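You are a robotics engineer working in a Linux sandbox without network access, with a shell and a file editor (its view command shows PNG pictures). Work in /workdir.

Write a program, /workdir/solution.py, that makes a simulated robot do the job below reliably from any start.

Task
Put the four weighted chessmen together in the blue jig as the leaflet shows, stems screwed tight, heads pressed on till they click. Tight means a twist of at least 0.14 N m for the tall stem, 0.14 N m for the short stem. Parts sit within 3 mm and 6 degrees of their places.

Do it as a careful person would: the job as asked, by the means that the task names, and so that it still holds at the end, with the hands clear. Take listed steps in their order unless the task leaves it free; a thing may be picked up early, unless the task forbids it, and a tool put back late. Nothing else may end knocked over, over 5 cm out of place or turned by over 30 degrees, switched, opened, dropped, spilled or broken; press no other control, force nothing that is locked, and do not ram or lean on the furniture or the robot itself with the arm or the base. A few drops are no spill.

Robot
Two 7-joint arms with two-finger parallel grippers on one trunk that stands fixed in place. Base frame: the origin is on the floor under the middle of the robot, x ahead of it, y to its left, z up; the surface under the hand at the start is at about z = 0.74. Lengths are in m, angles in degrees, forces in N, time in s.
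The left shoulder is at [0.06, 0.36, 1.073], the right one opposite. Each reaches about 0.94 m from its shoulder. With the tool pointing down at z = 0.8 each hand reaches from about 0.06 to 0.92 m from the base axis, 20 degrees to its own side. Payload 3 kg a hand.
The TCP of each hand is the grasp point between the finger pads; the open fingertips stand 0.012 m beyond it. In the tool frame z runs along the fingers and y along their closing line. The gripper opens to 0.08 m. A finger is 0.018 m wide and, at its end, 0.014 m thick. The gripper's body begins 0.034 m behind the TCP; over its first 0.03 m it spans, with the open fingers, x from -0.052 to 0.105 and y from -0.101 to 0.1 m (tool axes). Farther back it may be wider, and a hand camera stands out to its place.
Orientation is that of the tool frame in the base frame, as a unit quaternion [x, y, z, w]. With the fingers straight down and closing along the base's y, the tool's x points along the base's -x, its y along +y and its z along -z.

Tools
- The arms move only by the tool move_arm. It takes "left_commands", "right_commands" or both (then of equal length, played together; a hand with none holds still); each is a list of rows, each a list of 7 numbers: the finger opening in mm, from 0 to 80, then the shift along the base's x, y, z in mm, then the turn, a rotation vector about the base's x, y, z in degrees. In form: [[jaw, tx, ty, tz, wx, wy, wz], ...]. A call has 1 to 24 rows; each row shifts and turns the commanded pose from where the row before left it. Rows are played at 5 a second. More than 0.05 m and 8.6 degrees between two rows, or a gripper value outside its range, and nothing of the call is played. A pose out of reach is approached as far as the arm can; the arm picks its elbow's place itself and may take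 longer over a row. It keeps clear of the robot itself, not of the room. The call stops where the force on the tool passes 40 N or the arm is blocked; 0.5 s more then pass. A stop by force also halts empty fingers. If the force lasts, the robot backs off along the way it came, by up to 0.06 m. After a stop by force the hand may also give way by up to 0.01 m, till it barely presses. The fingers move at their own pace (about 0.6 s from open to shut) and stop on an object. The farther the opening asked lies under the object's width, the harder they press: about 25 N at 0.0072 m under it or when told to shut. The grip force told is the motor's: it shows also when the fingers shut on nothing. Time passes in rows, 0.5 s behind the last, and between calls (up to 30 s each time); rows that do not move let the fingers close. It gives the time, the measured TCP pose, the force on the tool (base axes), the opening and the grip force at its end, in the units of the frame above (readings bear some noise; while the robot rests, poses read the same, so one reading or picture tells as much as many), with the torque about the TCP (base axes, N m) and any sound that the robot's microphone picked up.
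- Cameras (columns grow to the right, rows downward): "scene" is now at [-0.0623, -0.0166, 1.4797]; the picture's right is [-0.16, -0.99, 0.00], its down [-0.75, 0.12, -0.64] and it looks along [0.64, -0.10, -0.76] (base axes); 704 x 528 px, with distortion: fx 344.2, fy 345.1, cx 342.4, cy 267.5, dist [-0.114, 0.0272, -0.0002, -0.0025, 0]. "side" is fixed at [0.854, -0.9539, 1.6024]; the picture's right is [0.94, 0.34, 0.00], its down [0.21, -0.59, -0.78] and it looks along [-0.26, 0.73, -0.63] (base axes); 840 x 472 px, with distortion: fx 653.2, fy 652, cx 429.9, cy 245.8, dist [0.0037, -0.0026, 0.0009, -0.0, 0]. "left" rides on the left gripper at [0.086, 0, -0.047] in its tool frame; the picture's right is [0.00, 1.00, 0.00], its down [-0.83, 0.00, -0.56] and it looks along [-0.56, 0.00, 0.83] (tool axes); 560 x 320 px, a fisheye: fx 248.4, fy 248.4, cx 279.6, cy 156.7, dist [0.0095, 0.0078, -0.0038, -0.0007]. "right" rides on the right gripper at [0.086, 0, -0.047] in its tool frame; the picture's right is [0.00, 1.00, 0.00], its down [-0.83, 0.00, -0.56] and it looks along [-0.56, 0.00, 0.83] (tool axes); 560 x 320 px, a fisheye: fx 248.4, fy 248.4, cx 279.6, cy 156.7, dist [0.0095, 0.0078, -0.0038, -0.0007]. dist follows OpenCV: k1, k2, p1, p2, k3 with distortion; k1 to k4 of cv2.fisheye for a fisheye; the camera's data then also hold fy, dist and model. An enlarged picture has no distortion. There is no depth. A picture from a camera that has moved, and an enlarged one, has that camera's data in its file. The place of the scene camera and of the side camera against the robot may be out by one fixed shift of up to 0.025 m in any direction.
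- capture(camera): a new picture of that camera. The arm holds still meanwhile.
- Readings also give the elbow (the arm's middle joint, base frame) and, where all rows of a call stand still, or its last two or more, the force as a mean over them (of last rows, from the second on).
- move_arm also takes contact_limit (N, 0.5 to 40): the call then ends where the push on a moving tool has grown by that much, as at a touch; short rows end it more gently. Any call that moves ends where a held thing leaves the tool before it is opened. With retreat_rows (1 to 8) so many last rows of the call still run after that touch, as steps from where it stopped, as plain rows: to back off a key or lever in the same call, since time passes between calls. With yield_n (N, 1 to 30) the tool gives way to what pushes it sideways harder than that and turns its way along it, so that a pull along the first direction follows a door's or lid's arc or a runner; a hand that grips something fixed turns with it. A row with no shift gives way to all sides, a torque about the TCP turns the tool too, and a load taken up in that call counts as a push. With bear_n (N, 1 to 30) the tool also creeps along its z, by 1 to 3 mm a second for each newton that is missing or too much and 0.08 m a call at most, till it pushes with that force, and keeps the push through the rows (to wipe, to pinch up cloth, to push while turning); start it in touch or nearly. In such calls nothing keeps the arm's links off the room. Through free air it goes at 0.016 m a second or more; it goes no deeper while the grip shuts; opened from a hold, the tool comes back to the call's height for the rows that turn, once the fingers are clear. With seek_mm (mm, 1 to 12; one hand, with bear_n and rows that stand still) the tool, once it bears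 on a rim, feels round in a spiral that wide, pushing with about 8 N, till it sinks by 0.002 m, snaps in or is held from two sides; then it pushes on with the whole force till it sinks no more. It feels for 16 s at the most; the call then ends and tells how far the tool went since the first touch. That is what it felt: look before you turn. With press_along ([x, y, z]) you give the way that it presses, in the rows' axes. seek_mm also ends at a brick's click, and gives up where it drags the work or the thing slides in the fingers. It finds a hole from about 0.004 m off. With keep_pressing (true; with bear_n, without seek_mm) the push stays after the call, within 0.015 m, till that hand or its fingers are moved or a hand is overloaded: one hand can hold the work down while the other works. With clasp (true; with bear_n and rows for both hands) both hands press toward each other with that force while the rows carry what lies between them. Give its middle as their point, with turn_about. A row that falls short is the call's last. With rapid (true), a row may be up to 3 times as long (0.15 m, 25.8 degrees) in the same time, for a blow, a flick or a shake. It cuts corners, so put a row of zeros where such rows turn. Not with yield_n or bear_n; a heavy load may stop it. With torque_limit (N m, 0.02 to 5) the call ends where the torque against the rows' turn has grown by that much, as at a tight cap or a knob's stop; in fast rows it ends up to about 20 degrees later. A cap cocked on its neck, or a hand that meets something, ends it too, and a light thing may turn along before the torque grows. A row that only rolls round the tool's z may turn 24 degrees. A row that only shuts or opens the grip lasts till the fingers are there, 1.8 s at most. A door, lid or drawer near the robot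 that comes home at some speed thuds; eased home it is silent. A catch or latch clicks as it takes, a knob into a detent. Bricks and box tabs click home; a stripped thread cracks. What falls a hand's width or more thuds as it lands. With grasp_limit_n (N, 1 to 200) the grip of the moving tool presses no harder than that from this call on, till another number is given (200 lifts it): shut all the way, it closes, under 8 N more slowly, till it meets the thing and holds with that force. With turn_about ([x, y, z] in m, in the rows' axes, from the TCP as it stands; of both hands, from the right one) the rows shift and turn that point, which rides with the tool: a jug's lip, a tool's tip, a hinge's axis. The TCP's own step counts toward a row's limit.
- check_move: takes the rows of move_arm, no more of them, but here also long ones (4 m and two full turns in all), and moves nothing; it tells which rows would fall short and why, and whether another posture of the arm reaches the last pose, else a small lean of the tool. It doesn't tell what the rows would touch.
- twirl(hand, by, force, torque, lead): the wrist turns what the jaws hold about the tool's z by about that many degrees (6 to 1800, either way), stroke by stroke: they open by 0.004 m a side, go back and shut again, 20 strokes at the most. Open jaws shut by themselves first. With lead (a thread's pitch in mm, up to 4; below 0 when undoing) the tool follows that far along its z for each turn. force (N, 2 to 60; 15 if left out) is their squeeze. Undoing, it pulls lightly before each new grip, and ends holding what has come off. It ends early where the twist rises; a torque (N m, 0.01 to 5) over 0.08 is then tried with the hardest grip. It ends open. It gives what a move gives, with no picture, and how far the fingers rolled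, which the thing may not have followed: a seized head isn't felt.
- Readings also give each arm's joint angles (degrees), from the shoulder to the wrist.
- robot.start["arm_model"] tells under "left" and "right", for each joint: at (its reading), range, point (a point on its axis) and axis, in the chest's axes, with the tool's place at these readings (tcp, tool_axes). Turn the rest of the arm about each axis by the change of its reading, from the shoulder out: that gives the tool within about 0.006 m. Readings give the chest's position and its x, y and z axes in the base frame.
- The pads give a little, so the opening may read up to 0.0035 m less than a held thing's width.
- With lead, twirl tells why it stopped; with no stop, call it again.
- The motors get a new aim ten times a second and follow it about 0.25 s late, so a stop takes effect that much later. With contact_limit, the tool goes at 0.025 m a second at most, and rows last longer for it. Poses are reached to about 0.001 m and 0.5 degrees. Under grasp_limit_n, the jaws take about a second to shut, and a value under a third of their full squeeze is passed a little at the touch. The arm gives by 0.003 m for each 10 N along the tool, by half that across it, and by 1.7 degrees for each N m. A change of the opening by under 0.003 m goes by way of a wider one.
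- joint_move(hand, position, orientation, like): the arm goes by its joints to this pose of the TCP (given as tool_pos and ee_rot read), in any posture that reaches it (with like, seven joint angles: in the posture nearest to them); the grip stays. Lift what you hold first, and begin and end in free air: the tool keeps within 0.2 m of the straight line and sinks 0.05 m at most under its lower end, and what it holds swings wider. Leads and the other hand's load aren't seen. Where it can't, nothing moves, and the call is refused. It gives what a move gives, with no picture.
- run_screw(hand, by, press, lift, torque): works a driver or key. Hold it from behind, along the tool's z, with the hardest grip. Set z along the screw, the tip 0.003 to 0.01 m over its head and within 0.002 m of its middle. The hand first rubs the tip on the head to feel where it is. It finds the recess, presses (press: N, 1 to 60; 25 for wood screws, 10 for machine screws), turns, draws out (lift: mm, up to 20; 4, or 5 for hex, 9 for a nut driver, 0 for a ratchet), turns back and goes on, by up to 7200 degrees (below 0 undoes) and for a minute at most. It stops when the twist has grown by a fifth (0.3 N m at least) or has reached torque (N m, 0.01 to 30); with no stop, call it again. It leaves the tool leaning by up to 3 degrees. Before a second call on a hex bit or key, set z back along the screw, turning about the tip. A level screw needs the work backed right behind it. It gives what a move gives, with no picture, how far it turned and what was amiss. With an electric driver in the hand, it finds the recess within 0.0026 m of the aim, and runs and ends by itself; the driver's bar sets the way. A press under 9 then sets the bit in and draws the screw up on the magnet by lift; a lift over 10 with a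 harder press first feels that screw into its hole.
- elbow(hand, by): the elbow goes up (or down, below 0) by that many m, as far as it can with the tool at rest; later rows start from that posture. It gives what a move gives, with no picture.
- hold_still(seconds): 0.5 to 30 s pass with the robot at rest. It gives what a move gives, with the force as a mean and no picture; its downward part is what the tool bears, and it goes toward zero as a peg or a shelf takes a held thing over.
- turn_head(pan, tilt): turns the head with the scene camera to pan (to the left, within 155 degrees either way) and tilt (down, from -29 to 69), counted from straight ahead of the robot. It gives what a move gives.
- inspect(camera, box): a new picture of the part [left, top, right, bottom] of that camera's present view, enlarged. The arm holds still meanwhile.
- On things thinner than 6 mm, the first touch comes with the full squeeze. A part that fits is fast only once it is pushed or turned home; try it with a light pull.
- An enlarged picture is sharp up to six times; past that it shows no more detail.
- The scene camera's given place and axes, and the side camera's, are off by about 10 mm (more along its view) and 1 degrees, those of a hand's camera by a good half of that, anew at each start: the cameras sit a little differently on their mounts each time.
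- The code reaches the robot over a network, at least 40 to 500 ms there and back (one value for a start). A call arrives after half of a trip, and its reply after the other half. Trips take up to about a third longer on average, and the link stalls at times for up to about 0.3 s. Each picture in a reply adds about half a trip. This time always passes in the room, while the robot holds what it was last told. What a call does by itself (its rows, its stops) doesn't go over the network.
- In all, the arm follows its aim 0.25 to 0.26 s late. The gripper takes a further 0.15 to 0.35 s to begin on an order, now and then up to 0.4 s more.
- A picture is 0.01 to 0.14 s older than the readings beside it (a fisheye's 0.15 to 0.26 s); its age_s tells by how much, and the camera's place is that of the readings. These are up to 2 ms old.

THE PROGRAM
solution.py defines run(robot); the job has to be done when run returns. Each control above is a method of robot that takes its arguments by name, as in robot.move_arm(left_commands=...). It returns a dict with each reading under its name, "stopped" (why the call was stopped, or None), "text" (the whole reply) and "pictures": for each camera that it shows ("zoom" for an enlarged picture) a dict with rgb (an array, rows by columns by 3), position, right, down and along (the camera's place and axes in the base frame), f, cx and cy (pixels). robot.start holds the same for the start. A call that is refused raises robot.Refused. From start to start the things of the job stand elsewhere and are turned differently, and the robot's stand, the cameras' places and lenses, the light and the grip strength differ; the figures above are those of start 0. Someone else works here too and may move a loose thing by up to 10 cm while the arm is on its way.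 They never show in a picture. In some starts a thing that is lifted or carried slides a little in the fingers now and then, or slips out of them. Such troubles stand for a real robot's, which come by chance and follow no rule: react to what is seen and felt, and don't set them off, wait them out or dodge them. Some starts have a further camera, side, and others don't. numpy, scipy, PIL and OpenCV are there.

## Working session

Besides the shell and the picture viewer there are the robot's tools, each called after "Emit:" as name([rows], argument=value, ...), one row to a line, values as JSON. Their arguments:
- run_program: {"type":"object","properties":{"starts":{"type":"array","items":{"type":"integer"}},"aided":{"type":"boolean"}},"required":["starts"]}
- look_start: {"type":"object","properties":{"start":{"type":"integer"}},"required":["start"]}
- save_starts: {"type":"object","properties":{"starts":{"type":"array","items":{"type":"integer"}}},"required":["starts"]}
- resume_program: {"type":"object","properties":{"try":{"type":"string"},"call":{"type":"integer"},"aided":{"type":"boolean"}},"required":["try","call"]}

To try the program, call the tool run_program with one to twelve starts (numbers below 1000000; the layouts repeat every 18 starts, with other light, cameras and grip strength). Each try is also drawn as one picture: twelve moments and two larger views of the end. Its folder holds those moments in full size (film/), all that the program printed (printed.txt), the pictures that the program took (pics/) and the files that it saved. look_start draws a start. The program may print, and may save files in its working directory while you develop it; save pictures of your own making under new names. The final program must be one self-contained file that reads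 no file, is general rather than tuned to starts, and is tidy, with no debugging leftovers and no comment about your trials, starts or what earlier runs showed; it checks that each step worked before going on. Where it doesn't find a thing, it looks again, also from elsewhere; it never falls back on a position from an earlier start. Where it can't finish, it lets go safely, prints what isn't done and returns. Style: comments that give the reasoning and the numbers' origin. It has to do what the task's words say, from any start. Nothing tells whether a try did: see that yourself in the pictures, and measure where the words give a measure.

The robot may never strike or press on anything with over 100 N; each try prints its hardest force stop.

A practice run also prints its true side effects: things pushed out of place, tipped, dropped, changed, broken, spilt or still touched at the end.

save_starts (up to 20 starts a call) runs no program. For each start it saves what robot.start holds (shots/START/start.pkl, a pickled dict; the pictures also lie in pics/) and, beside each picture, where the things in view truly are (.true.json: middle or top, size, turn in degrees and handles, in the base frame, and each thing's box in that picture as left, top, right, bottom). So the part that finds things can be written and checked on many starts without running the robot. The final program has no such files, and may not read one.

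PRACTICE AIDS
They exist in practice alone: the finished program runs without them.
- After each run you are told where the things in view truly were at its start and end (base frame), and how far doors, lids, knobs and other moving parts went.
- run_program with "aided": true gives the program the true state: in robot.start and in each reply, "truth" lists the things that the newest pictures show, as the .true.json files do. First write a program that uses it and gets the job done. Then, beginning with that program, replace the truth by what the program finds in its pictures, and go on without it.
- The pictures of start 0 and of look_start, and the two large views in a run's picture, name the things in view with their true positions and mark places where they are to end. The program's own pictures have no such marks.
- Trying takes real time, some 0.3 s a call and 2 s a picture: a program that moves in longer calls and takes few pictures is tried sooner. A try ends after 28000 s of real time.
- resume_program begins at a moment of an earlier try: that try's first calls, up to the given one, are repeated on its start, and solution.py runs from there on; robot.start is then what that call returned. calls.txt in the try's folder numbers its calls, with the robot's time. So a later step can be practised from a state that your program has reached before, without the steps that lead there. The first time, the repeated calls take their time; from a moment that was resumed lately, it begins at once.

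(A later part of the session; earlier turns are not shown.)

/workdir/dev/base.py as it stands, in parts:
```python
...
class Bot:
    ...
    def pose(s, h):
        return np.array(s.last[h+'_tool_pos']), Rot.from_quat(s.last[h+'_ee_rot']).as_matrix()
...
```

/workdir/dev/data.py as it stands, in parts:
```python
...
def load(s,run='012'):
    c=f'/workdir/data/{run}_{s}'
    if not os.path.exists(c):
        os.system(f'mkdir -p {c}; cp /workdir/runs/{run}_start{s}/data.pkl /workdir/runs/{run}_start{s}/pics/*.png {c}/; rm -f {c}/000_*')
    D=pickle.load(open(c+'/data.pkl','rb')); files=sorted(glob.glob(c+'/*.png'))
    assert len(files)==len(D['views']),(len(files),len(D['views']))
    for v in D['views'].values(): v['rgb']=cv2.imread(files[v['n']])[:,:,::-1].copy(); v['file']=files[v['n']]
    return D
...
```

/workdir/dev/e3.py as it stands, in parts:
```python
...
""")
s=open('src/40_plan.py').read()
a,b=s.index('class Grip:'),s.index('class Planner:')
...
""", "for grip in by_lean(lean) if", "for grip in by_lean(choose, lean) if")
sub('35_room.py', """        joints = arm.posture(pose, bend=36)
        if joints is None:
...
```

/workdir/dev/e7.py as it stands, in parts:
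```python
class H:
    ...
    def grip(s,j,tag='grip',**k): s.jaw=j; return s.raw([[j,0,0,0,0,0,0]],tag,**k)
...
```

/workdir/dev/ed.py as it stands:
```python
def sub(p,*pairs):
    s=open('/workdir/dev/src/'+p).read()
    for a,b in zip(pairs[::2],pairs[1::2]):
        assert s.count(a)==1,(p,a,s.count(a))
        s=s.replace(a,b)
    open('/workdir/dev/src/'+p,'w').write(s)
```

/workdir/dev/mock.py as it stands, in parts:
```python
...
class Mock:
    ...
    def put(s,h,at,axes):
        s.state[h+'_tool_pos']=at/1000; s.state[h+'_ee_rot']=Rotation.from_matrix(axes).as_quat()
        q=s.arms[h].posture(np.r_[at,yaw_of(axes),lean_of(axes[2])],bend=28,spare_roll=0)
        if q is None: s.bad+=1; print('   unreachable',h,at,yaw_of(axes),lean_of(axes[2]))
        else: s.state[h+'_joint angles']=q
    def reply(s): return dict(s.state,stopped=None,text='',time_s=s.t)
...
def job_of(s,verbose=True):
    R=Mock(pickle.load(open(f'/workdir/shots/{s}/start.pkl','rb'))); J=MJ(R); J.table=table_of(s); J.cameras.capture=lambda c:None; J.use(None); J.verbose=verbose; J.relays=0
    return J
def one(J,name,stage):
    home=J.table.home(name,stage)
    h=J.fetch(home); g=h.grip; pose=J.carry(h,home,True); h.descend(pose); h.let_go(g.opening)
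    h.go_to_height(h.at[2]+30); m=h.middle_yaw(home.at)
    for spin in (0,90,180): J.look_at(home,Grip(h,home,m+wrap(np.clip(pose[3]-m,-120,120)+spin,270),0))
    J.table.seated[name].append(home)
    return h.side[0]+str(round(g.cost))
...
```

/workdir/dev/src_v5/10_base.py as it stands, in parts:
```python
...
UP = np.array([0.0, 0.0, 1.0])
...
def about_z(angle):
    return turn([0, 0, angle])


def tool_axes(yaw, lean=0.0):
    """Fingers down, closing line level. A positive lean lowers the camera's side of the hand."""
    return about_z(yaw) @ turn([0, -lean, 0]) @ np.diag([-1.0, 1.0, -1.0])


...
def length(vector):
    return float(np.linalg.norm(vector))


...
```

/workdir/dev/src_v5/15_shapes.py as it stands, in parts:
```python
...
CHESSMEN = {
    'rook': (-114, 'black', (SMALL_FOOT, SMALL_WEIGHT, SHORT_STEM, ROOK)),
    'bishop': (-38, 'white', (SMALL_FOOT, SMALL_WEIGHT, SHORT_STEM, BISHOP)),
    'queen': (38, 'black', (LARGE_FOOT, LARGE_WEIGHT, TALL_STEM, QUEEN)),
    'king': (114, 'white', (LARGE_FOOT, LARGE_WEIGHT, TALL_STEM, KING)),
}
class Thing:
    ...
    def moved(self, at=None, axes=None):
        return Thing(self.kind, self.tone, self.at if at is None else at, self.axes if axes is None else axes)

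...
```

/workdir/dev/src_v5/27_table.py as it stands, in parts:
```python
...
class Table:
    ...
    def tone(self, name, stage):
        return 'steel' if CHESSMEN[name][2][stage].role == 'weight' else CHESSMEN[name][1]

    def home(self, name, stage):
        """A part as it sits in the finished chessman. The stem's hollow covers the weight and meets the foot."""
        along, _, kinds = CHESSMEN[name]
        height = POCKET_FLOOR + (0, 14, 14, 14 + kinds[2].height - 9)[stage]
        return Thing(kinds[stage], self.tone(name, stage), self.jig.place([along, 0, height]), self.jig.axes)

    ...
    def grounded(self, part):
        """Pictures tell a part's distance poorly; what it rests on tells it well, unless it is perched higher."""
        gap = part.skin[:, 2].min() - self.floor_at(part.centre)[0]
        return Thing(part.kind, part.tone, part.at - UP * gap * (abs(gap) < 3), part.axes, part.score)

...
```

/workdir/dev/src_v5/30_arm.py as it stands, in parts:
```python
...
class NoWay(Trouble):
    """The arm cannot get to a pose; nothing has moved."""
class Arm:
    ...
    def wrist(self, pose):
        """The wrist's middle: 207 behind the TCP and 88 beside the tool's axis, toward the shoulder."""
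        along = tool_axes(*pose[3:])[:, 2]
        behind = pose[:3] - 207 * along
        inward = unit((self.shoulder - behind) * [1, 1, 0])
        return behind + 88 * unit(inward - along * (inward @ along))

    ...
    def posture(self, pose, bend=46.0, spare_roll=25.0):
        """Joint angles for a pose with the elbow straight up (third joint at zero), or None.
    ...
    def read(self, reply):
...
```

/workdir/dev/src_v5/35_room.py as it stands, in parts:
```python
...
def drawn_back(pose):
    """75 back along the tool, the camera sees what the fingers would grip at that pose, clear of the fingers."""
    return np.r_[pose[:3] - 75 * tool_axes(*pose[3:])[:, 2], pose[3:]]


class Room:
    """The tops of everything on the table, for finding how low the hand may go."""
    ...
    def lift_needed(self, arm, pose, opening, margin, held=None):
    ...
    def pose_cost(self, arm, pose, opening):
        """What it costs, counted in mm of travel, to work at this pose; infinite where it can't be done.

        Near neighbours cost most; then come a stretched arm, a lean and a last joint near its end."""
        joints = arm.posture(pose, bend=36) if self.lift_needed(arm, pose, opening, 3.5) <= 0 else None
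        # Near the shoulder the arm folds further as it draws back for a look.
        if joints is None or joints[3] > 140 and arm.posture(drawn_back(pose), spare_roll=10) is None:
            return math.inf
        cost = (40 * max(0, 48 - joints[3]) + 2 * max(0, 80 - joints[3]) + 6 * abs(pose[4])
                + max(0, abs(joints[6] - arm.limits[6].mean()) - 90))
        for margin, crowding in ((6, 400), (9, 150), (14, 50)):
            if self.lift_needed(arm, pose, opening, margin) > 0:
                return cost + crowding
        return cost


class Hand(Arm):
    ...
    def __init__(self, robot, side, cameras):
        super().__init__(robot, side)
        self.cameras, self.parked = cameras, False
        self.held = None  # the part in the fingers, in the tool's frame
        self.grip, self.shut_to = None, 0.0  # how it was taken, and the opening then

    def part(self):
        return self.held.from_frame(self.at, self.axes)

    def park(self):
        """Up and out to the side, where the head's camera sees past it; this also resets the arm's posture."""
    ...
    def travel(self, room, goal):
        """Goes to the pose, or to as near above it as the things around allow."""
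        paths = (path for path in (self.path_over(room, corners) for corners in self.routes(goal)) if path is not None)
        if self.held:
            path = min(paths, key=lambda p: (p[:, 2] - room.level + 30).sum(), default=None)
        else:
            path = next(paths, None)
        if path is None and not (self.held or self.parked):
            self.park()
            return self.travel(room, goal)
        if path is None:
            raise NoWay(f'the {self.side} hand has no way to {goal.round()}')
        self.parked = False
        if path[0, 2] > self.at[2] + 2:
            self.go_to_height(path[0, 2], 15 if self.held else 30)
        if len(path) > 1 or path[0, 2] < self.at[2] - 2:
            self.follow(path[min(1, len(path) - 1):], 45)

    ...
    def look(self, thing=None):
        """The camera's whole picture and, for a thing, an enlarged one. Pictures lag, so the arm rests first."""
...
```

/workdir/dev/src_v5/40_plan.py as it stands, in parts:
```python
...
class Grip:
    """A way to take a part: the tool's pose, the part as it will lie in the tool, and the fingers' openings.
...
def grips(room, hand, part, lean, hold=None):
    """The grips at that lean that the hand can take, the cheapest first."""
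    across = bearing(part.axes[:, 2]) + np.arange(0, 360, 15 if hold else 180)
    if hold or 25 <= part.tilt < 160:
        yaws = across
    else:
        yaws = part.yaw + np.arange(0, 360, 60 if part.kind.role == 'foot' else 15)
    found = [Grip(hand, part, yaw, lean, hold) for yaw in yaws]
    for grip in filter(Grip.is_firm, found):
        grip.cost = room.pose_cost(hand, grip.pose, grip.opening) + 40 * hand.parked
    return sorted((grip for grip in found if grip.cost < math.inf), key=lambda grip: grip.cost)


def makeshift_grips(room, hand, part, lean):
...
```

```bash
cd /workdir; cat dev/src/10_base.py dev/src/27_table.py; ls data/026 data/027 shots; grep -n "TROUBLE\|move \|locate" data/027/212/log.txt | tail -30 | cut -c1-250
```

```text
import contextlib
import functools
import itertools
import math

import cv2
import numpy as np
from scipy.ndimage import gaussian_filter1d
from scipy.spatial import ConvexHull, cKDTree
from scipy.spatial.transform import Rotation

# Lengths are in mm and angles in degrees throughout; only the robot's own calls use metres.
UP = np.array([0.0, 0.0, 1.0])


def turn(vector):
    """The matrix of a rotation vector."""
    return cv2.Rodrigues(np.radians(np.asarray(vector, float)))[0]


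def turn_between(a, b):
    """The rotation vector, in base axes, that takes orientation a to b."""
    return Rotation.from_matrix(b @ a.T).as_rotvec(degrees=True)


def swing(a, b):
    """The matrix of the shortest turn from direction a to direction b."""
    hinge = np.cross(a, b)
    return turn(unit(hinge) * math.degrees(math.atan2(length(hinge), a @ b)))


def about_z(angle):
    return turn([0, 0, angle])


def tool_axes(yaw, lean=0.0):
    """Fingers down, closing line level. A positive lean lowers the camera's side of the hand."""
    return about_z(yaw) @ turn([0, -lean, 0]) @ np.diag([-1.0, 1.0, -1.0])


def yaw_of(tool):
    return math.degrees(math.atan2(-tool[0, 1], tool[1, 1]))


def lean_of(up):
    """The tool's lean, from the upward direction in its frame."""
    return math.degrees(math.atan2(-up[0], -up[2]))


def bearing(vector):
    return math.degrees(math.atan2(vector[1], vector[0]))


def wrap(angle, period=360.0):
    return (angle + period / 2) % period - period / 2


def length(vector):
    return float(np.linalg.norm(vector))


def unit(vectors):
    return vectors / (np.linalg.norm(vectors, axis=-1, keepdims=True) + 1e-9)


# The right shape in the right pose fits with 0.5 to 0.9 of its outline. A like shape, or the right one in a
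# wrong pose, reaches 0.55, and anything else 0.35. So a fair fit counts only when all poses have been tried.
CLEAR_FIT, FAIR_FIT, POOR_FIT = 0.6, 0.43, 0.36


class Table:
    """What is known of the table: the jig, the rack, the loose and the seated parts, and the furniture."""

    def __init__(self, jig):
        self.jig, self.rack, self.loose, self.unknown = jig, None, [], []
        self.seated = {name: [] for name in CHESSMEN}
        self.built_over = self.taken = self.clutter = np.zeros(GRID.shape[:2], np.uint8)
        self.furniture = np.zeros((0, 3))

    @property
    def level(self):
        return self.jig.at[2]

    def tone(self, name, stage):
        return 'steel' if CHESSMEN[name][2][stage].role == 'weight' else CHESSMEN[name][1]

    def home(self, name, stage):
        """A part as it sits in the finished chessman. The stem's hollow covers the weight and meets the foot."""
        along, _, kinds = CHESSMEN[name]
        height = POCKET_FLOOR + (0, 14, 14, 14 + kinds[2].height - 9)[stage]
        return Thing(kinds[stage], self.tone(name, stage), self.jig.place([along, 0, height]), self.jig.axes)

    def unseated(self):
        return [(kinds[stage], self.tone(name, stage)) for name, (_, _, kinds) in CHESSMEN.items()
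                for stage in range(len(self.seated[name]), 4)]

    def missing(self):
        wanted = self.unseated()
        for thing in self.loose:
            if (thing.kind, thing.tone) in wanted:
                wanted.remove((thing.kind, thing.tone))
        return wanted

    def floor_at(self, spots):
        """The height that a part would rest on at each of these places."""
        spots = np.c_[np.atleast_2d(spots)[:, :2], np.zeros(len(np.atleast_2d(spots)))]
        height = np.zeros(len(spots))
        if self.rack:
            height[(abs(self.rack.local(spots)[:, :2]) < RACK_PLATE.max(0)[:2]).all(1)] = RACK_PLATE[:, 2].max()
        local = self.jig.local(spots)[:, :2]
        height[((local > JIG.corners.min(0)[:2]) & (local < JIG.corners.max(0)[:2])).all(1)] = JIG.height
        for name, (along, _, kinds) in CHESSMEN.items():
            inside = np.hypot(local[:, 0] - along, local[:, 1]) < kinds[0].grip_width / 2
            height[inside] = POCKET_FLOOR + (14 if self.seated[name] else 0)
        return self.level + height

    def grounded(self, part):
        """Pictures tell a part's distance poorly; what it rests on tells it well, unless it is perched higher."""
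        gap = part.skin[:, 2].min() - self.floor_at(part.centre)[0]
        return Thing(part.kind, part.tone, part.at - UP * gap * (abs(gap) < 3), part.axes, part.score)

    def among_greys(self, spot, within=20):
        """Whether a part at that place is seen against the rack or a seated part, not against wood or jig alone."""
        near = [self.rack] * bool(self.rack) + [stack[0] for stack in self.seated.values() if stack]
        return any(np.linalg.norm(thing.skin[:, :2] - spot[:2], axis=1).min() < within for thing in near)

    def map_furniture(self, views, overview):
        """Whatever is far wider than a part is furniture: the leaflet, the spools and the table's edges."""
        taken = cv2.morphologyEx(not_bare(views, self.jig, 0), cv2.MORPH_CLOSE, disc(8))
        wide = cv2.morphologyEx(taken, cv2.MORPH_OPEN, disc(76))
        wide = cv2.morphologyEx(taken & cv2.dilate(wide, disc(40)), cv2.MORPH_OPEN, disc(32))
        behind = np.maximum.accumulate(wide * (GRID[..., 0] > self.jig.at[0] + 100), axis=0)
        self.built_over = wide | behind
        # The leaflet leans back by 25 to 30 degrees and is 290 high; the spools rise straight to 75.
        height = np.minimum(np.cumsum(behind, axis=0) * CELL / math.tan(math.radians(22)) + 5, 290) * behind
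        on_table = GRID + UP * self.level
        paper = ((overview.sample('warmth', on_table) < 0.35 * overview.wood[0])
                 & (overview.sample('black', on_table) > 0.8 * overview.wood[1])).astype(np.uint8)
        paper = cv2.dilate(cv2.morphologyEx(paper, cv2.MORPH_OPEN, disc(12)), disc(50))
        height = cv2.dilate(np.maximum(height, 75 * behind * (1 - paper)), np.ones((1, 13)))
        lower = cv2.erode(height, np.ones((5, 5)))
        self.furniture = np.vstack([on_table[::2, ::2][((height >= z) & (lower < z + 6))[::2, ::2]] + UP * z
                                    for z in range(2, 285, 6)])

    def find_rack(self, views):
        # Of what stands free on the table, only the rack is this long.
        bar = cv2.morphologyEx(self.taken, cv2.MORPH_OPEN, disc(24))
        count, labels, stats, _ = cv2.connectedComponentsWithStats(bar)
        found = []
        for label in range(1, count):
            centres = GRID[labels == label][::3] + UP * (self.level + RACK.middle)
            seeing = best_views(views, centres.mean(0))
            if stats[label, 2:4].max() * CELL > 150 and seeing:
                guess = max((best_place(RACK, ['steel'], axes, centres, seeing)[0]
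                             for axes in RACK.upright_axes()), key=lambda thing: thing.score)
                found.append(fit(guess, seeing, [5, 5, 0.1, 0.01, 0.01, 5]))
        self.rack = max((rack for rack in found if rack.score > 0.35), key=lambda rack: rack.score, default=self.rack)

    def clear_of_parts(self, spots):
        skin = np.vstack([thing.skin for thing in self.parts()] + [np.zeros((1, 3))])
        return cKDTree(skin[:, :2]).query(spots)[0] > 5

    def stray_cells(self):
        """The cells that are neither bare nor covered by a known part."""
        cells = self.taken.copy()
        cells[self.taken > 0] = self.clear_of_parts(GRID[self.taken > 0][:, :2])
        return cells

    def unexplained(self, width):
        """The stray patches at least that wide, while a part is missing."""
        cells = cv2.morphologyEx(self.stray_cells(), cv2.MORPH_OPEN, disc(width))
        return list(patches(cells)) if self.missing() else []

    def learn_clutter(self):
        """With all parts found, what else shows is no part: the rack, labels, screws, the furniture's fringes."""
        if not self.missing():
            self.clutter = self.clutter | cv2.dilate(self.stray_cells(), disc(8))

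    def may_be(self, thing, least):
        """Whether a fit scores at least so much, is of a missing part, and lies where there is room for it."""
        return (thing.score > least and (thing.kind, thing.tone) in self.missing()
                and thing.skin[:, 2].min() > self.level - 4 and not any(map(thing.overlaps, self.parts())))

    def accept(self, found, least):
        for thing in best_first(found):
            if self.may_be(thing, least):
                self.loose.append(thing)

    def take_stock(self, views):
        """Finds the rack and the parts that plainly stand upright in these views of the whole table."""
        taken = (not_bare(views, self.jig, 9) | not_bare(views, self.jig, 20)) & ~cv2.dilate(self.built_over, disc(14))
        self.taken = cv2.morphologyEx(taken, cv2.MORPH_CLOSE, disc(12)) & REACHED
        self.find_rack(views)
        found = [thing for spots in self.unexplained(6) for thing in search_flat(self, spots, views)]
        self.accept(found, CLEAR_FIT)
        return found

    def suspects(self, fits, near):
        """Where the missing parts may be, the likeliest place first: at a doubtful fit, in a patch that nothing
        explains, else among the seated parts or the clutter. `near` is where the hand was at work, and each
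        place's doubt counts like twice that many mm from there."""
        places = [(thing.centre[:2], -1000 * thing.score) for thing in fits if self.may_be(thing, FAIR_FIT)]
        for width, doubt in ((14, 0), (6, 100)):
            for spots in self.unexplained(width):
                harmless = max(self.clutter[cell_of(spots)].mean(), 0.7 * self.among_greys(spots.mean(0), 3))
                places.append((spots.mean(0), doubt + 220 * harmless))
        places += [(stack[0].at[:2], 150) for stack in self.seated.values() if stack]
        return [spot for spot, _ in sorted(places, key=lambda place: place[1] + length(place[0] - near[:2]) / 2)]

    def examine(self, spot, views):
        """Searches round a spot for the missing parts in any pose; returns the fits, also the doubtful ones."""
        spots = spot + block(np.arange(-40, 41, CELL), np.arange(-40, 41, CELL), [0])[:, :2]
        found = search_flat(self, spots, views)
        found += search_flat(self, spots[self.clear_of_parts(spots)], views, fallen=True)
        self.accept(found, CLEAR_FIT + 0.1)
        found += search_askew(self, spots.reshape(41, 41, 2)[::2, ::2].reshape(-1, 2), views)
        self.accept([thing for thing in found if abs(thing.centre[:2] - spot).max() < 45], FAIR_FIT)
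        return found

    def relief(self):
        """The height in each cell of the grid of what a dropped part may come to rest on."""
        height = self.floor_at(GRID.reshape(-1, 3)).reshape(GRID.shape[:2])
        points = np.vstack([thing.skin for thing in self.parts()] + [self.jig.place(JIG_TABS) - 4 * UP])
        np.maximum.at(height, cell_of(points), points[:, 2])
        return cv2.erode(cv2.dilate(height, np.ones((2, 2))), np.ones((3, 3)))

    def parts(self):
        return self.loose + [thing for stack in self.seated.values() for thing in stack]

    def obstacles(self, without=()):
        # A patch that isn't explained may be a part as high as a tall stem.
        unknown = [np.c_[patch, np.full(len(patch), self.level + TALL_STEM.height)] for patch in self.unknown]
        things = [thing.skin for thing in (self.jig, self.rack, *self.parts()) if thing and thing not in without]
        return np.vstack(things + unknown + [self.jig.place(JIG_TABS), self.furniture])
data/026:
198
201
204
205
206
207
209
211

data/027:
212
213
214
215
217
218
220
221
226
228

shots:
0
1
10
11
12
13
14
15
16
17
2
3
4
5
6
7
8
9
353: 491.2 move black short stem [ 476.1 -195.1  740.8] left [ 476.  -195.   778.8  285.     0. ] None tilt 0.16 cost 0.0 to [ 593.5 -163.7  762.8] 0.0
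356: 500.0 locate black short stem pic 102 score 0.9 moved [ 0.1 -0.2 -0. ] [-0.3 -0.1 -0. ] true-found [-0.2  0.3 -1.3] yaw -175 tilt 0
416: 634.8 move white short stem [ 438.6 -115.8  740.8] left [ 438.5 -115.8  778.8  285.     0. ] None tilt 0.12 cost 0.0 to [593.5 -87.7 762.8] 0.0
419: 640.6 locate white short stem pic 109 score 0.91 moved [ 0.  -0.5 -0. ] [-0.3 -0.1 -0. ] true-found [ 0.4  0.3 -1.3] yaw 128 tilt 0
506: 799.3 move black tall stem [ 553.1 -273.2  740.8] right [ 553.  -273.1  793.8   90.     0. ] None tilt 0.15 cost 40.0 to [593.4 -11.7 762.8] 0.0
512: 810.4 locate black tall stem pic 116 score 0.89 moved [-0.4  0.6 -0. ] [0.3 0.1 0. ] true-found [ 0.3 -0.5 -1.3] yaw 26 tilt 0
579: 954.1 move white tall stem [ 364.3 -430.9  740.8] right [ 364.6 -430.7  793.8   15.    -8. ] None tilt 0.17 cost 48.0 to [ 432.  -240.   740.8] 0.0
582: 960.9 locate white tall stem pic 123 score 0.79 moved [-0.   1.1 -0. ] [ 0.1 -0.2 -0. ] true-found [ 0.7 -1.2 -1.3] yaw -48 tilt 0
586: 964.8 TROUBLE ('king', 2) the right hand has no way to [ 365. -430.  794.   15.   -8.]
612:1008.8 move white tall stem [ 364.  -430.   740.9] right [ 363.9 -430.3  793.9  315.    -8. ] None tilt 0.39 cost 48.0 to [ 432.  -240.   740.8] 0.0
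615:1024.7 locate white tall stem pic 145 score 0.94 moved [ 0.7 -0.4  0. ] [-0.2 -0.2 -0. ] true-found [ 0.3 -0.6 -1.3] yaw -48 tilt 0
619:1029.0 TROUBLE ('king', 2) the right hand has no way to [ 365. -431.  794.  315.   -8.]
645:1072.8 move white tall stem [ 364.6 -430.5  740.9] right [ 364.6 -430.1  793.9   15.    -8. ] None tilt 0.43 cost 48.0 to [ 432.  -240.   740.8] 0.0
648:1086.6 locate white tall stem pic 167 score 0.8 moved [-0.3  0.6 -0. ] [ 0.1 -0.3 -0. ] true-found [ 0.7 -1.1 -1.3] yaw -48 tilt 0
652:1090.5 TROUBLE ('king', 2) the right hand has no way to [ 365. -430.  794.   15.   -8.]
678:1132.2 move white tall stem [ 364.1 -430.1  740.9] right [ 364.  -430.4  793.9  315.    -8. ] None tilt 0.37 cost 48.0 to [ 432.  -240.   740.8] 0.0
681:1147.0 locate white tall stem pic 189 score 0.94 moved [ 0.5 -0.3  0. ] [-0.2 -0.2 -0. ] true-found [ 0.4 -0.6 -1.3] yaw -48 tilt 0
685:1151.3 TROUBLE ('king', 2) the right hand has no way to [ 365. -431.  794.  315.   -8.]
711:1195.0 move white tall stem [ 364.6 -430.5  740.9] right [ 364.6 -430.1  793.9   15.    -8. ] None tilt 0.43 cost 48.0 to [ 432.  -240.   740.8] 0.0
714:1209.8 locate white tall stem pic 211 score 0.81 moved [0.1 0.5 0. ] [ 0.1 -0.2 -0. ] true-found [ 0.3 -1.  -1.3] yaw -48 tilt 0
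718:1213.7 TROUBLE ('king', 2) the right hand has no way to [ 365. -430.  794.   15.   -8.]
744:1258.8 move white tall stem [ 364.3 -430.4  740.9] right [ 364.2 -430.6  793.9  315.    -8. ] None tilt 0.32 cost 48.0 to [ 432.  -240.   740.8] 0.0
747:1272.7 locate white tall stem pic 233 score 0.93 moved [ 0.5 -0.1  0. ] [-0.2 -0.2 -0. ] true-found [ 0.2 -0.6 -1.3] yaw -48 tilt 0
751:1276.9 TROUBLE ('king', 2) the right hand has no way to [ 365. -431.  794.  315.   -8.]
777:1324.7 move white tall stem [ 364.7 -430.6  740.9] right [ 364.8 -430.2  793.9   15.    -8. ] None tilt 0.41 cost 48.0 to [ 432.  -240.   740.8] 0.0
780:1339.3 locate white tall stem pic 255 score 0.81 moved [-0.2  0.7  0. ] [ 0.1 -0.2 -0. ] true-found [ 0.4 -1.1 -1.3] yaw -48 tilt 0
784:1343.4 TROUBLE ('king', 2) the right hand has no way to [ 365. -430.  794.   15.   -8.]
810:1386.9 move white tall stem [ 364.2 -430.2  740.9] right [ 364.  -430.4  793.9  315.    -8. ] None tilt 0.39 cost 48.0 to [ 432.  -240.   740.8] 0.0
813:1402.0 locate white tall stem pic 277 score 0.93 moved [ 0.4 -0.3  0. ] [-0.2 -0.2 -0. ] true-found [ 0.4 -0.6 -1.3] yaw -48 tilt 0
817:1406.3 TROUBLE ('king', 2) the right hand has no way to [ 365. -431.  794.  315.   -8.]
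```

```bash
cd /workdir/dev; cat > mk_tables2.py <<'E'
import pickle,glob,os
TB=pickle.load(open('/workdir/data/tables.pkl','rb'))
for d in sorted(glob.glob('/workdir/data/02[67]/*')):
    s=int(os.path.basename(d)); D=pickle.load(open(d+'/data.pkl','rb'))
    t=next((t for t in D['tables'] if len(t['loose'])==16),None)
    print(s,s%18,t is not None,len(D['tables']))
    if t is not None and s%18 not in TB:
        TB[s%18]=dict(jig=t['jig'],rack=t['rack'],built=t['built'],furn=t['furn'].astype(float),loose=t['loose'])
print(sorted(TB)); pickle.dump(TB,open('/workdir/data/tables.pkl','wb'))
E
python3 mk_tables2.py; sed -n 575,590p ../data/027/212/log.txt | cut -c1-220; python3 - <<'E'
import pickle,numpy as np
for s in (0,14,5,9):
    st=pickle.load(open(f'/workdir/shots/{s}/start.pkl','rb'))
    print(s, st['chest position'], st['chest axes'][0], st['arm_model']['right']['range'], st['arm_model']['right']['point'][0])
E
```

```text
198 0 True 6
201 3 True 6
204 6 True 4
205 7 True 4
206 8 True 3
207 9 True 5
209 11 True 2
211 13 True 2
212 14 True 17
213 15 True 21
214 16 True 6
215 17 True 6
217 1 True 2
218 2 True 4
220 4 True 2
221 5 True 3
226 10 True 8
228 12 True 6
[0, 1, 2, 3, 4, 5, 6, 7, 8, 9, 10, 11, 12, 13, 14, 15, 16, 17]
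 952.2   . r [594.  -11.8 879.1 112.2   0.1] F [ 0.7  0.2 -0.9] Tz 0.0 o 36.8 q [ 25. 107. -67.] 
 953.0   . r [593.8 -11.7 889.8 112.    0.1] F [ 0.5 -0.3 -0.1] Tz 0.02 o 36.8 q [ 25. 107. -68.] 
 954.1   . r [593.9 -11.7 890.  112.    0.1] F [1.  0.5 0.2] Tz 0.02 o 36.8 q [ 25. 107. -68.] 
 954.1 at home black tall stem pic 120 score 0.76 moved [-0.1  0.5 -0.6] [ 0.2  0.2 -0. ] true-found [ 0.7 -0.9 -0.7] yaw -120 tilt 0
 954.1 move white tall stem [ 364.3 -430.9  740.8] right [ 364.6 -430.7  793.8   15.    -8. ] None tilt 0.17 cost 48.0 to [ 432.  -240.   740.8] 0.0
 959.9   . r [ 371.4 -426.3  867.6   15.    -8.2] F [ 0.5  0.5 -1.2] Tz 0.02 o 36.8 q [  3. 166. -21.] 
 960.9   . r [ 371.6 -426.1  867.7   15.1   -8.2] F [ 0.  -0.1 -0.9] Tz 0.0 o 36.8 q [  3. 166. -21.] 
 960.9 locate white tall stem pic 123 score 0.79 moved [-0.   1.1 -0. ] [ 0.1 -0.2 -0. ] true-found [ 0.7 -1.2 -1.3] yaw -48 tilt 0
 962.4   . r [ 372.  -427.8  900.7   15.1   -8.2] F [-0.9  0.3  0.2] Tz 0.0 o 36.8 q [  2. 165. -22.] 
 963.6   . r [ 374.1 -425.2  999.1   15.3    0. ] F [ 0.5  0.3 -0.7] Tz -0.03 o 36.8 q [ -1. 164. -27.] 
 964.8   . r [ 380.5 -479.5 1130.2   -0.    -0.1] F [ 0.4  0.4 -0.4] Tz 0.06 o 36.8 q [ -1. 146. -20.] 
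 964.8 TROUBLE ('king', 2) the right hand has no way to [ 365. -430.  794.   15.   -8.]
 971.5   . l [ 641.8  130.4 1050.7   30.   -15.2] F [-0.2  0.8 -0.3] Tz -0.03 o 36.9 q [25. 92. 51.] 
 972.5   . l [ 641.6  131.4 1051.1   30.   -15.3] F [0.8 0.5 0. ] Tz 0.0 o 36.9 q [25. 92. 50.] 
 974.2   . l [ 659.4  258.3 1049.7   29.9    9.9] F [ 0.4  0.1 -0.2] Tz 0.02 o 36.9 q [ 19. 114.  48.] 
 975.2   . l [ 659.4  258.2 1049.7   29.9    9.8] F [-0.1  0.   0.8] Tz 0.02 o 36.9 q [ 19. 114.  48.] 
0 [-0.0, 0.0, 1.073] [1.0, 0.0004, 0.0] [[-164.0, 164.0], [-99.0, 99.0], [-164.0, 164.0], [6.0, 174.0], [-164.0, 164.0], [-33.0, 179.0], [-209.0, 119.0]] [0.06, -0.36, 0.0]
14 [0.0001, -0.0, 1.0729] [1.0, 0.0004, 0.0] [[-164.0, 164.0], [-99.0, 99.0], [-164.0, 164.0], [6.0, 174.0], [-164.0, 164.0], [-33.0, 179.0], [-209.0, 119.0]] [0.06, -0.36, 0.0]
5 [-0.0, 0.0001, 1.0729] [1.0, 0.0, 0.0] [[-164.0, 164.0], [-99.0, 99.0], [-164.0, 164.0], [6.0, 174.0], [-164.0, 164.0], [-33.0, 179.0], [-209.0, 119.0]] [0.06, -0.36, 0.0]
9 [-0.0, 0.0001, 1.0731] [1.0, 0.0004, 0.0] [[-164.0, 164.0], [-99.0, 99.0], [-164.0, 164.0], [6.0, 174.0], [-164.0, 164.0], [-33.0, 179.0], [-209.0, 119.0]] [0.06, -0.36, 0.0]
```

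```bash
cd /workdir/dev; cat > t44.py <<'E'
from mock import *
J=job_of(14); h=J.hands[1]; h.limits=h.limits.copy(); h.limits[3,1]=200
for lean in (0,-8,-16,-26,8,16):
  for r in (260,280,300,320,340,380):
    out=[]
    for z in (760,794,830,866,900,950,1000,1050):
        p=np.array([60+r,-360,z,0,lean]); q=h.posture(p,bend=30,spare_roll=0); w=h.wrist(p)-h.shoulder
        out.append('%3s/%3d/%3d'%('-' if q is None else round(q[3]),length(w),-1 if q is None else q[5]))
    print(lean,r,round(length(w[:2])),*out)
E
OMP_NUM_THREADS=1 python3 t44.py
```

```text
0 260 172 176/201/ -9 179/186/  0 181/175/ 10 181/171/ 22 181/175/ 33 178/191/ 48 173/217/ 59 167/251/ 68
0 280 192 173/219/ -7 175/204/  1 177/195/ 11 178/191/ 21 177/194/ 31 175/209/ 45 170/233/ 56 165/265/ 66
0 300 212 170/236/ -4 172/223/  2 174/214/ 11 174/211/ 21 174/214/ 30 171/227/ 43 167/250/ 54 162/280/ 63
0 320 232 167/254/ -2 169/242/  4 170/234/ 12 171/231/ 21 170/234/ 30 168/246/ 41 164/267/ 52 159/295/ 61
0 340 252 163/273/  0 165/261/  6 167/254/ 13 167/251/ 22 167/254/ 29 165/265/ 40 161/285/ 51 156/311/ 60
0 380 292 157/310/  4 158/300/  9 160/293/ 16 160/291/ 23 160/293/ 30 158/303/ 39 155/321/ 49 150/344/ 58
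-8 260 201 172/222/  4 174/210/ 12 176/203/ 22 176/201/ 32 175/206/ 42 172/222/ 54 168/247/ 65 162/279/ 74
-8 280 221 169/241/  6 171/229/ 14 172/222/ 22 172/221/ 32 172/225/ 41 169/240/ 52 165/264/ 63 159/294/ 72
-8 300 241 166/259/  8 168/249/ 15 169/242/ 23 169/241/ 32 168/245/ 40 166/259/ 51 162/281/ 61 157/309/ 70
-8 320 261 162/278/ 10 164/268/ 17 165/262/ 24 165/261/ 32 165/265/ 39 163/277/ 50 159/298/ 60 154/325/ 69
-8 340 281 159/297/ 12 161/288/ 18 162/282/ 25 162/281/ 32 161/284/ 39 159/296/ 50 156/316/ 59 151/341/ 68
-8 380 321 152/335/ 16 154/327/ 22 154/322/ 28 155/321/ 34 154/324/ 40 152/334/ 49 149/352/ 58 145/375/ 66
-16 260 232 168/248/ 16 169/238/ 24 170/233/ 32 170/232/ 41 170/237/ 50 167/252/ 61 163/276/ 71 157/306/ 80
-16 280 252 164/267/ 18 166/258/ 25 167/252/ 33 167/252/ 41 166/257/ 49 164/271/ 60 160/293/ 70 155/322/ 79
-16 300 272 161/286/ 20 163/277/ 27 163/272/ 34 163/272/ 42 163/276/ 49 160/290/ 59 157/310/ 69 152/337/ 77
-16 320 292 158/305/ 22 159/297/ 28 160/292/ 35 160/292/ 42 159/296/ 49 157/308/ 58 153/328/ 68 149/354/ 76
-16 340 312 154/324/ 24 155/317/ 30 156/312/ 36 156/312/ 43 156/316/ 49 153/327/ 58 150/346/ 67 145/370/ 76
-16 380 352 147/363/ 28 148/356/ 33 149/352/ 39 149/352/ 44 148/355/ 50 146/366/ 58 143/382/ 67 139/405/ 75
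-26 260 271 161/285/ 31 163/276/ 37 164/272/ 44 164/271/ 52 163/276/ 59 160/289/ 69 157/310/ 79 152/338/ 88
-26 280 291 158/304/ 32 159/296/ 38 160/291/ 45 160/291/ 52 159/295/ 59 157/308/ 69 153/328/ 78 149/354/ 87
-26 300 311 154/323/ 34 156/316/ 40 156/311/ 46 156/311/ 53 156/315/ 59 154/327/ 68 150/346/ 77 145/371/ 86
-26 320 331 151/342/ 36 152/335/ 42 153/331/ 47 153/331/ 54 152/335/ 60 150/346/ 68 147/364/ 77 142/387/ 85
-26 340 351 147/362/ 38 148/355/ 43 149/351/ 49 149/351/ 55 148/355/ 60 146/365/ 69 143/382/ 77 139/405/ 85
-26 380 391 140/401/ 42 141/395/ 47 142/391/ 51 142/391/ 57 141/394/ 62 139/404/ 70 136/419/ 77 132/440/ 85
8 260 144   -/187/ -1 182/167/-15 185/152/ -3 186/144/ 11 186/145/ 24 183/159/ 41 179/187/ 54 172/222/ 63
8 280 164 176/203/-22 179/185/-13 181/171/ -2 183/164/ 10 182/165/ 22 180/178/ 37 176/202/ 49 170/235/ 59
8 300 184 173/219/-19 176/202/-11 178/190/ -1 179/184/  9 179/184/ 20 177/196/ 34 173/219/ 46 167/250/ 56
8 320 204 170/236/-16 172/221/ -9 174/209/  0 175/204/  9 175/204/ 19 173/215/ 32 170/236/ 44 165/265/ 54
8 340 224 167/254/-14 169/239/ -7 171/229/  1 172/224/  9 172/224/ 18 170/234/ 31 167/253/ 42 162/280/ 52
8 380 264 160/289/ -9 163/277/ -3 164/268/  3 165/264/ 11 165/264/ 18 163/272/ 29 160/289/ 39 156/313/ 49
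16 260 118   -/181/ -1   -/157/ -1 188/136/-19 190/122/ -2 191/118/ 14 189/128/ 34 184/155/ 48 178/192/ 58
16 280 138   -/195/ -1   -/172/ -1 184/154/-18 187/141/ -3 187/138/ 10 186/147/ 29 181/171/ 43 175/205/ 53
16 300 158   -/209/ -1   -/189/ -1 181/172/-16 183/161/ -4 184/158/  8 182/166/ 25 178/188/ 38 173/219/ 49
16 320 178   -/225/ -1 175/206/-24 178/190/-15 180/180/ -3 180/178/  6 179/185/ 22 175/205/ 35 170/234/ 46
16 340 198   -/241/ -1 172/223/-22 175/209/-13 176/200/ -3 177/198/  6 175/204/ 20 172/222/ 32 167/249/ 43
16 380 238 163/275/-23 166/259/-17 168/247/-10 169/240/ -1 170/238/  6 169/243/ 18 166/258/ 29 162/282/ 39
```

```bash
cd /workdir/dev; cat > /tmp/e.py <<'E'
from ed import sub
sub('35_room.py','''        Near neighbours cost most; then come a stretched arm, a lean and a last joint near its end."""
        joints = arm.posture(pose, bend=36) if self.lift_needed(arm, pose, opening, 3.5) <= 0 else None
        # Near the shoulder the arm folds further as it draws back for a look.
        if joints is None or joints[3] > 140 and arm.posture(drawn_back(pose), spare_roll=10) is None:
            return math.inf
        cost = (40 * max(0, 48 - joints[3]) + 2 * max(0, 80 - joints[3]) + 6 * abs(pose[4])
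                + max(0, abs(joints[6] - arm.limits[6].mean()) - 90))
''','''        Near neighbours cost most; then come a stretched or folded arm, a lean and a last joint near its end."""
        # The arm also has to draw back from the pose for a look, and to rise by 130 over a finished chessman.
        # With the wrist 260 from the shoulder, the elbow is folded as far as `posture` lets it.
        wrists = np.array([arm.wrist(drawn_back(pose)) + 60 * UP, arm.wrist(pose) + 130 * UP]) - arm.shoulder
        tucked = np.linalg.norm(np.c_[wrists[:, :2], np.minimum(wrists[:, 2], 0)], axis=1).min()
        if tucked < 270 or self.lift_needed(arm, pose, opening, 3.5) > 0:
            return math.inf
        joints = arm.posture(pose, bend=36)
        if joints is None:
            return math.inf
        cost = (40 * max(0, 48 - joints[3]) + 2 * max(0, 80 - joints[3]) + 4 * max(0, 310 - tucked) + 6 * abs(pose[4])
                + max(0, abs(joints[6] - arm.limits[6].mean()) - 90))
''')
E
PYTHONPATH=. python3 /tmp/e.py; python3 - <<'E'
import pickle,numpy as np
TB=pickle.load(open('/workdir/data/tables.pkl','rb'))
for s in sorted(TB):
    P=np.array([l[2] for l in TB[s]['loose']]); r=np.minimum(np.hypot(P[:,0]-60,P[:,1]-360),np.hypot(P[:,0]-60,P[:,1]+360))
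    print(s,'x',P[:,0].min().round(),P[:,0].max().round(),'y',P[:,1].min().round(),P[:,1].max().round(),'r',np.sort(r)[[0,1,-2,-1]].round(),'jig',TB[s]['jig'][0].round())
E
(OMP_NUM_THREADS=1 python3 mock.py 14 4 5 7 > /tmp/m1.txt 2>&1 &) ; sleep 5; OMP_NUM_THREADS=1 timeout 500 python3 mock.py 9 13 15 16 > /tmp/m2.txt 2>&1; cat /tmp/m1.txt /tmp/m2.txt | cut -c1-200
```

```text
0 x 466.0 783.0 y -398.0 276.0 r [427. 459. 734. 764.] jig [594. -49. 741.]
1 x 576.0 867.0 y -448.0 375.0 r [521. 535. 813. 820.] jig [ 693. -100.  741.]
2 x 493.0 833.0 y -386.0 247.0 r [451. 495. 813. 835.] jig [ 643. -100.  741.]
3 x 388.0 846.0 y -391.0 361.0 r [366. 428. 786. 807.] jig [594. -49. 742.]
4 x 416.0 839.0 y -421.0 283.0 r [390. 416. 792. 799.] jig [ 593. -100.  741.]
5 x 426.0 764.0 y -388.0 317.0 r [432. 461. 707. 746.] jig [ 593. -100.  741.]
6 x 468.0 832.0 y -284.0 456.0 r [424. 438. 711. 778.] jig [644.  50. 741.]
7 x 433.0 834.0 y -350.0 465.0 r [417. 428. 759. 778.] jig [595.   1. 741.]
8 x 414.0 813.0 y -519.0 242.0 r [355. 448. 751. 804.] jig [ 594. -100.  741.]
9 x 389.0 811.0 y -350.0 390.0 r [367. 412. 744. 757.] jig [594. -50. 741.]
10 x 345.0 803.0 y -264.0 524.0 r [286. 411. 743. 782.] jig [594.  50. 741.]
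11 x 471.0 800.0 y -377.0 486.0 r [439. 441. 733. 750.] jig [593.  50. 741.]
12 x 531.0 929.0 y -424.0 441.0 r [496. 503. 839. 879.] jig [694.  50. 742.]
13 x 401.0 762.0 y -322.0 384.0 r [366. 391. 678. 722.] jig [594. -50. 741.]
14 x 364.0 767.0 y -431.0 296.0 r [312. 368. 703. 759.] jig [593. -50. 741.]
15 x 390.0 769.0 y -457.0 343.0 r [397. 462. 732. 794.] jig [ 594. -149.  741.]
16 x 403.0 779.0 y -443.0 301.0 r [353. 401. 717. 755.] jig [ 593. -150.  741.]
17 x 389.0 845.0 y -361.0 387.0 r [345. 432. 785. 806.] jig [594.  49. 742.]
start 14
  relay white tall stem right [ 365.1 -431.   793.7  345.   -22. ] cost 136 -> [ 432.7 -240.2  831.6  -15.   -22. ] [ 432.  -240.   740.8] 0
   l0 l0 l0 r21 r418 l0 l0 l80 l0 l0 r0 r29 r0 l0 r0 r0 sim 527 cpu 82
start 4
  relay white large foot left [836.7 216.8 759.9 344.9  16. ] cost 111 -> [597.7 192.6 797.8 -15.   16.2] [600. 192. 741.] 0
  relay black queen head left [794.   43.3 767.   -5.    8. ] cost 94 -> [720.3 120.  804.9   0.    8. ] [720. 120. 741.] 0
   l0 l0 l0 l0 r0 l0 l0 l0 r0 r32 r43 r0 l0 l0 l0 r0 sim 539 cpu 91
start 5
   r73 l0 l0 l0 l0 l0 r18 r0 r0 r0 r0 r0 r0 r0 r0 r0 sim 493 cpu 77
start 7
    high look black short stem 231.0
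  relay white bishop head left [529.6  51.3 761.2  -0.    8. ] cost 202 -> [431.7  24.1 799.2 -15.    8. ] [432.   24.  741.2] 0
   l0 l0 l0 l0 l0 l0 l0 l0 r96 r0 r0 r0 l29 l0 l0 r2 sim 526 cpu 84
start 9
    high look black rook head 119.0
   r12 l0 l0 l27 l0 r0 r11 l0 r50 r164 r0 r0 l403 l0 l0 l0 sim 509 cpu 82
start 13
    high look white king head 111.0
   l0 l0 l0 l0 l0 l0 l0 r0 r0 r8 r28 r0 r0 r0 r0 r0 sim 483 cpu 84
start 15
  relay black small foot left [659.9 264.7 760.2 275.3   0. ] cost 0 -> [480.  168.  798.1 -90.   -0. ] [480. 168. 741.] 0
  relay black rook head left [749.3 112.8 760.  288.2   0. ] cost 7 -> [552.  144.  797.9 -75.   -0. ] [552. 144. 741.] 0
  relay black queen head left [797.1  -5.3 757.   -5.2  16. ] cost 147 -> [ 693.4  129.7  795.8 -200.    14.1] [720.  120.  750.9] 82
  relay black queen head left [694.8 129.2 757.8 340.   26. ] cost 156 -> [720.6 123.5 806.1  80.  -56. ] [720. 120. 741.] 0
   r0 r0 l0 l0 r0 l0 l0 l0 r0 r0 r0 r0 r0 r0 l0 l0 sim 619 cpu 113
start 16
  relay black short stem right [ 403.1 -442.6  778.8  345.    -8. ] cost 110 -> [ 552.2 -456.1  816.7  -15.    -8.1] [ 552.  -456.   740.8] 0
  relay black rook head right [ 778.3 -129.7  759.8    3.9    8. ] cost 52 -> [ 695.6 -408.   797.7   -0.     8. ] [ 696.  -408.   740.8] 0
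  relay black queen head right [ 663.2 -216.2  754.8  177.1    0. ] cost 79 -> [ 407.4 -180.7  793.9  207.3   -0.4] [ 432.  -168.   750.6] 82
  relay black queen head left [ 408.6 -180.1  757.7 -152.7  -46. ] cost 276 -> [ 434.3 -165.   811.8 -127.1   36. ] [ 432.  -168.   740.8] 0
   r0 r0 l0 l0 r0 r64 r0 r0 r0 r0 r0 r0 r0 r14 l0 l0 sim 563 cpu 119
```

```bash
cd /workdir/dev; cat > /tmp/e.py <<'E'
from ed import sub
sub('35_room.py','''        self.grip, self.shut_to = None, 0.0  # how it was taken, and the opening then
''','''        self.grip, self.shut_to = None, 0.0  # how it was taken, and the opening then
        self.missed = []  # poses to which it found no way
''','''        if path is None:
            raise NoWay(''','''        if path is None:
            self.missed.append(goal)
            raise NoWay(''')
sub('40_plan.py','''    for grip in filter(Grip.is_firm, found):
        grip.cost = room.pose_cost(hand, grip.pose, grip.opening) + 40 * hand.parked
''','''    for grip in filter(Grip.is_firm, found):
        # Where the hand found no way to a grip or to the look before it, another lean or the other hand is tried.
        missed = sum(length((grip.pose - pose)[:3]) < 80 and abs(lean - pose[4]) < 2 for pose in hand.missed)
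        grip.cost = room.pose_cost(hand, grip.pose, grip.opening) + 40 * hand.parked + 700 * missed
''')
E
PYTHONPATH=. python3 /tmp/e.py
cat > t45.py <<'E'
# a loose part moved by up to 100, biased to extremes of reach
from mock import *
rng=np.random.default_rng(int(sys.argv[1])); t0=time.time(); n=bad=0
order=list(itertools.product(range(4),CHESSMEN))
while time.time()-t0<float(sys.argv[2]):
    s=int(rng.integers(18)); J=job_of(s,False); W=J.table
    r=lambda p:min(np.hypot(*(p-h.shoulder)[:2]) for h in J.hands)
    ext=sorted(W.loose,key=lambda t:-abs(r(t.at)-580))[:4]; part=ext[rng.integers(4)]
    if part.tilt>5 or part.at[2]>W.level+3: continue
    k=next(i for i,(st,nm) in enumerate(order) if W.home(nm,st).kind is part.kind and W.tone(nm,st)==part.tone)
    for st,nm in order[:k]:
        h=W.home(nm,st); W.loose.remove(min((t for t in W.loose if t.kind is h.kind and t.tone==h.tone and t is not part),key=lambda t:length(t.at-h.at))); W.seated[nm].append(h)
    for t in list(W.loose):
        if t is not part and t.kind is part.kind and t.tone==part.tone: W.loose.remove(t)
    room=Room(W,without=[part])
    for _ in range(50):
        a=rng.uniform(0,2*np.pi); at=part.at+rng.uniform(50,100)*np.array([np.cos(a),np.sin(a),0])
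        if room.tree.query(at[:2])[0]>part.kind.radius+8 and at[0]>300 and abs(r(at)-580)>abs(r(part.at)-580): break
    else: continue
    W.loose[W.loose.index(part)]=part.moved(at,about_z(rng.uniform(0,360))); st,nm=order[k]; n+=1; res=None
    for tries in range(4):
        try: res=one(J,nm,st); break
        except Trouble as e:
            print('  TROUBLE',s,part,at.round(),round(r(at)),e,flush=True)
            for h in J.hands:
                if h.held: W.loose.append(W.grounded(part.moved(at))); h.held=None
                h.parked=False; J.robot.put(h.side,np.r_[450,np.sign(h.shoulder[1])*360,1050],tool_axes(0)); h.read(J.robot.reply()); h.park()
            if 'no hand' in str(e): break
    bad+=res is None
    print(s,part,at.round(),round(r(at)),res,J.relays,'unreach',J.robot.bad,flush=True)
print('n',n,'bad',bad)
E
(OMP_NUM_THREADS=1 python3 t45.py 1 480 > /tmp/m1.txt 2>&1 &) ; sleep 5; OMP_NUM_THREADS=1 timeout 570 python3 t45.py 2 480 > /tmp/m2.txt 2>&1; sleep 20; cat /tmp/m1.txt /tmp/m2.txt | grep -a "TROUBLE\|None\|^n \|unreachable\|Error" | cut -c1-200
```

```text
Still running in the background as job /tmp/bash_jobs.1000/65116dd47459 (pid 10736).
```

```bash
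sleep 25; cat /tmp/m1.txt /tmp/m2.txt | grep -a "TROUBLE\|None\|^n \|unreachable\|Error" | cut -c1-200; wc -l /tmp/m1.txt /tmp/m2.txt
```

```text
   unreachable left [431.6  24.4 799.6] -45.000000000000014 16.0
   1 /tmp/m1.txt
  23 /tmp/m2.txt
  24 total
```

```bash
cat /tmp/m1.txt /tmp/m2.txt | cut -c1-200; ps aux | grep t45 | head
```

```text
8 white small foot [828. 108. 741.] 809 l0 1 unreach 0
15 white king head [ 389. -210.  741.] 362 l0 0 unreach 0
10 steel large weight [756.   2. 741.] 783 l108 0 unreach 0
5 white king head [ 358. -188.  741.] 344 l0 0 unreach 0
17 white bishop head [806.  26. 742.] 818 l0 1 unreach 0
9 black queen head [ 340. -155.  741.] 347 l0 0 unreach 0
7 black rook head [794.  73. 741.] 788 l91 0 unreach 0
17 white small foot [318. 279. 742.] 271 r0 0 unreach 0
11 white tall stem [ 863. -320.  741.] 804 r0 1 unreach 0
15 black rook head [760.  63. 741.] 761 r0 1 unreach 0
8 black tall stem [ 352. -365.  741.] 292 l50 0 unreach 0
13 black tall stem [ 393. -229.  741.] 358 l0 0 unreach 0
17 white small foot [329. 280. 742.] 280 r0 0 unreach 0
0 white small foot [840. 257. 741.] 786 l0 1 unreach 0
17 steel small weight [815.  94. 742.] 801 l0 1 unreach 0
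14 steel large weight [802.  16. 741.] 818 l0 1 unreach 0
8 black queen head [831. -18. 741.] 843 l0 1 unreach 0
9 black small foot [444. 208. 741.] 413 r0 0 unreach 0
15 black rook head [798.  74. 741.] 791 r0 1 unreach 0
16 black tall stem [ 370. -367.  741.] 310 l63 0 unreach 0
1 white bishop head [ 874. -334.  741.] 814 r0 1 unreach 0
   unreachable left [431.6  24.4 799.6] -45.000000000000014 16.0
17 white bishop head [822.  40. 742.] 826 l0 2 unreach 1
16 steel large weight [407. 166. 741.] 398 r0 0 unreach 0
agent    10804  0.0  0.0   4320  2616 ?        S    05:07   0:00 grep t45
```

```bash
cd /workdir/dev; cat /tmp/m1.txt; kill 10742; sed -i 's/^rng=np/import faulthandler; faulthandler.dump_traceback_later(int(sys.argv[3]) if sys.argv[3:] else 9999,exit=True)\nrng=np/' t45.py; OMP_NUM_THREADS=1 python3 t45.py 1 480 100 2>&1 | tail -30 | cut -c1-200
```

```text
8 white small foot [828. 108. 741.] 809 l0 1 unreach 0
8 white small foot [828. 108. 741.] 809 l0 1 unreach 0
Timeout (0:01:40)!
Thread 0x00007f20f6136780 (most recent call first):
  File "/workdir/dev/_all.py", line 1155 in lift_for
  File "/workdir/dev/_all.py", line 1160 in lift_needed
  File "/workdir/dev/_all.py", line 1175 in pose_cost
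  File "/workdir/dev/_all.py", line 1364 in grips
  File "/workdir/dev/_all.py", line 1373 in makeshift_grips
  File "/workdir/dev/_all.py", line 1493 in by_lean
  File "/workdir/dev/_all.py", line 1498 in to_table
  File "/workdir/dev/_all.py", line 1456 in make_room
  File "/workdir/dev/_all.py", line 1439 in next_move
  File "/workdir/dev/_all.py", line 1752 in fetch
  File "/workdir/dev/mock.py", line 42 in one
  File "/workdir/dev/t45.py", line 23 in <module>
```

```bash
cd /workdir/dev; sed -i "s/^    for tries in range(4):/    if r(at)>850 or r(at)<290: print('  try',s,part,at.round(),round(r(at)),flush=True)\n    for tries in range(4):/" t45.py;  OMP_NUM_THREADS=1 python3 t45.py 1 480 40 2>&1 | head -3 | cut -c1-200; python3 - <<'E'
import pickle,numpy as np
TB=pickle.load(open('/workdir/data/tables.pkl','rb'))
for s in (12,1,2):
  for l in TB[s]['loose']:
    P=l[2]; r=min(np.hypot(P[0]-60,P[1]-360),np.hypot(P[0]-60,P[1]+360))
    if r>790: print(s,l[0],l[1],P.round(),round(r))
E
grep -l "no longer where\|not where it was" ../data/0*/*/log.txt | head -30
```

```text
8 white small foot [828. 108. 741.] 809 l0 1 unreach 0
  try 4 white large foot [925. 231. 741.] 875
Timeout (0:00:40)!
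12 small weight steel [868. 289. 742.] 811
12 rook head black [860. 107. 750.] 839
12 tall stem black [ 929. -230.  742.] 879
1 small weight steel [837.  97. 741.] 820
1 bishop head white [ 853. -250.  741.] 800
1 large foot black [867. 257. 741.] 813
2 large weight steel [833.  44. 741.] 835
2 king head white [811. -48. 741.] 813
../data/014/17/log.txt
../data/014/5/log.txt
../data/017/3/log.txt
../data/017/7/log.txt
../data/017/9/log.txt
../data/018/109/log.txt
../data/018/113/log.txt
../data/018/124/log.txt
../data/026/201/log.txt
../data/026/204/log.txt
../data/027/213/log.txt
../data/027/215/log.txt
../data/027/218/log.txt
../data/027/228/log.txt
```

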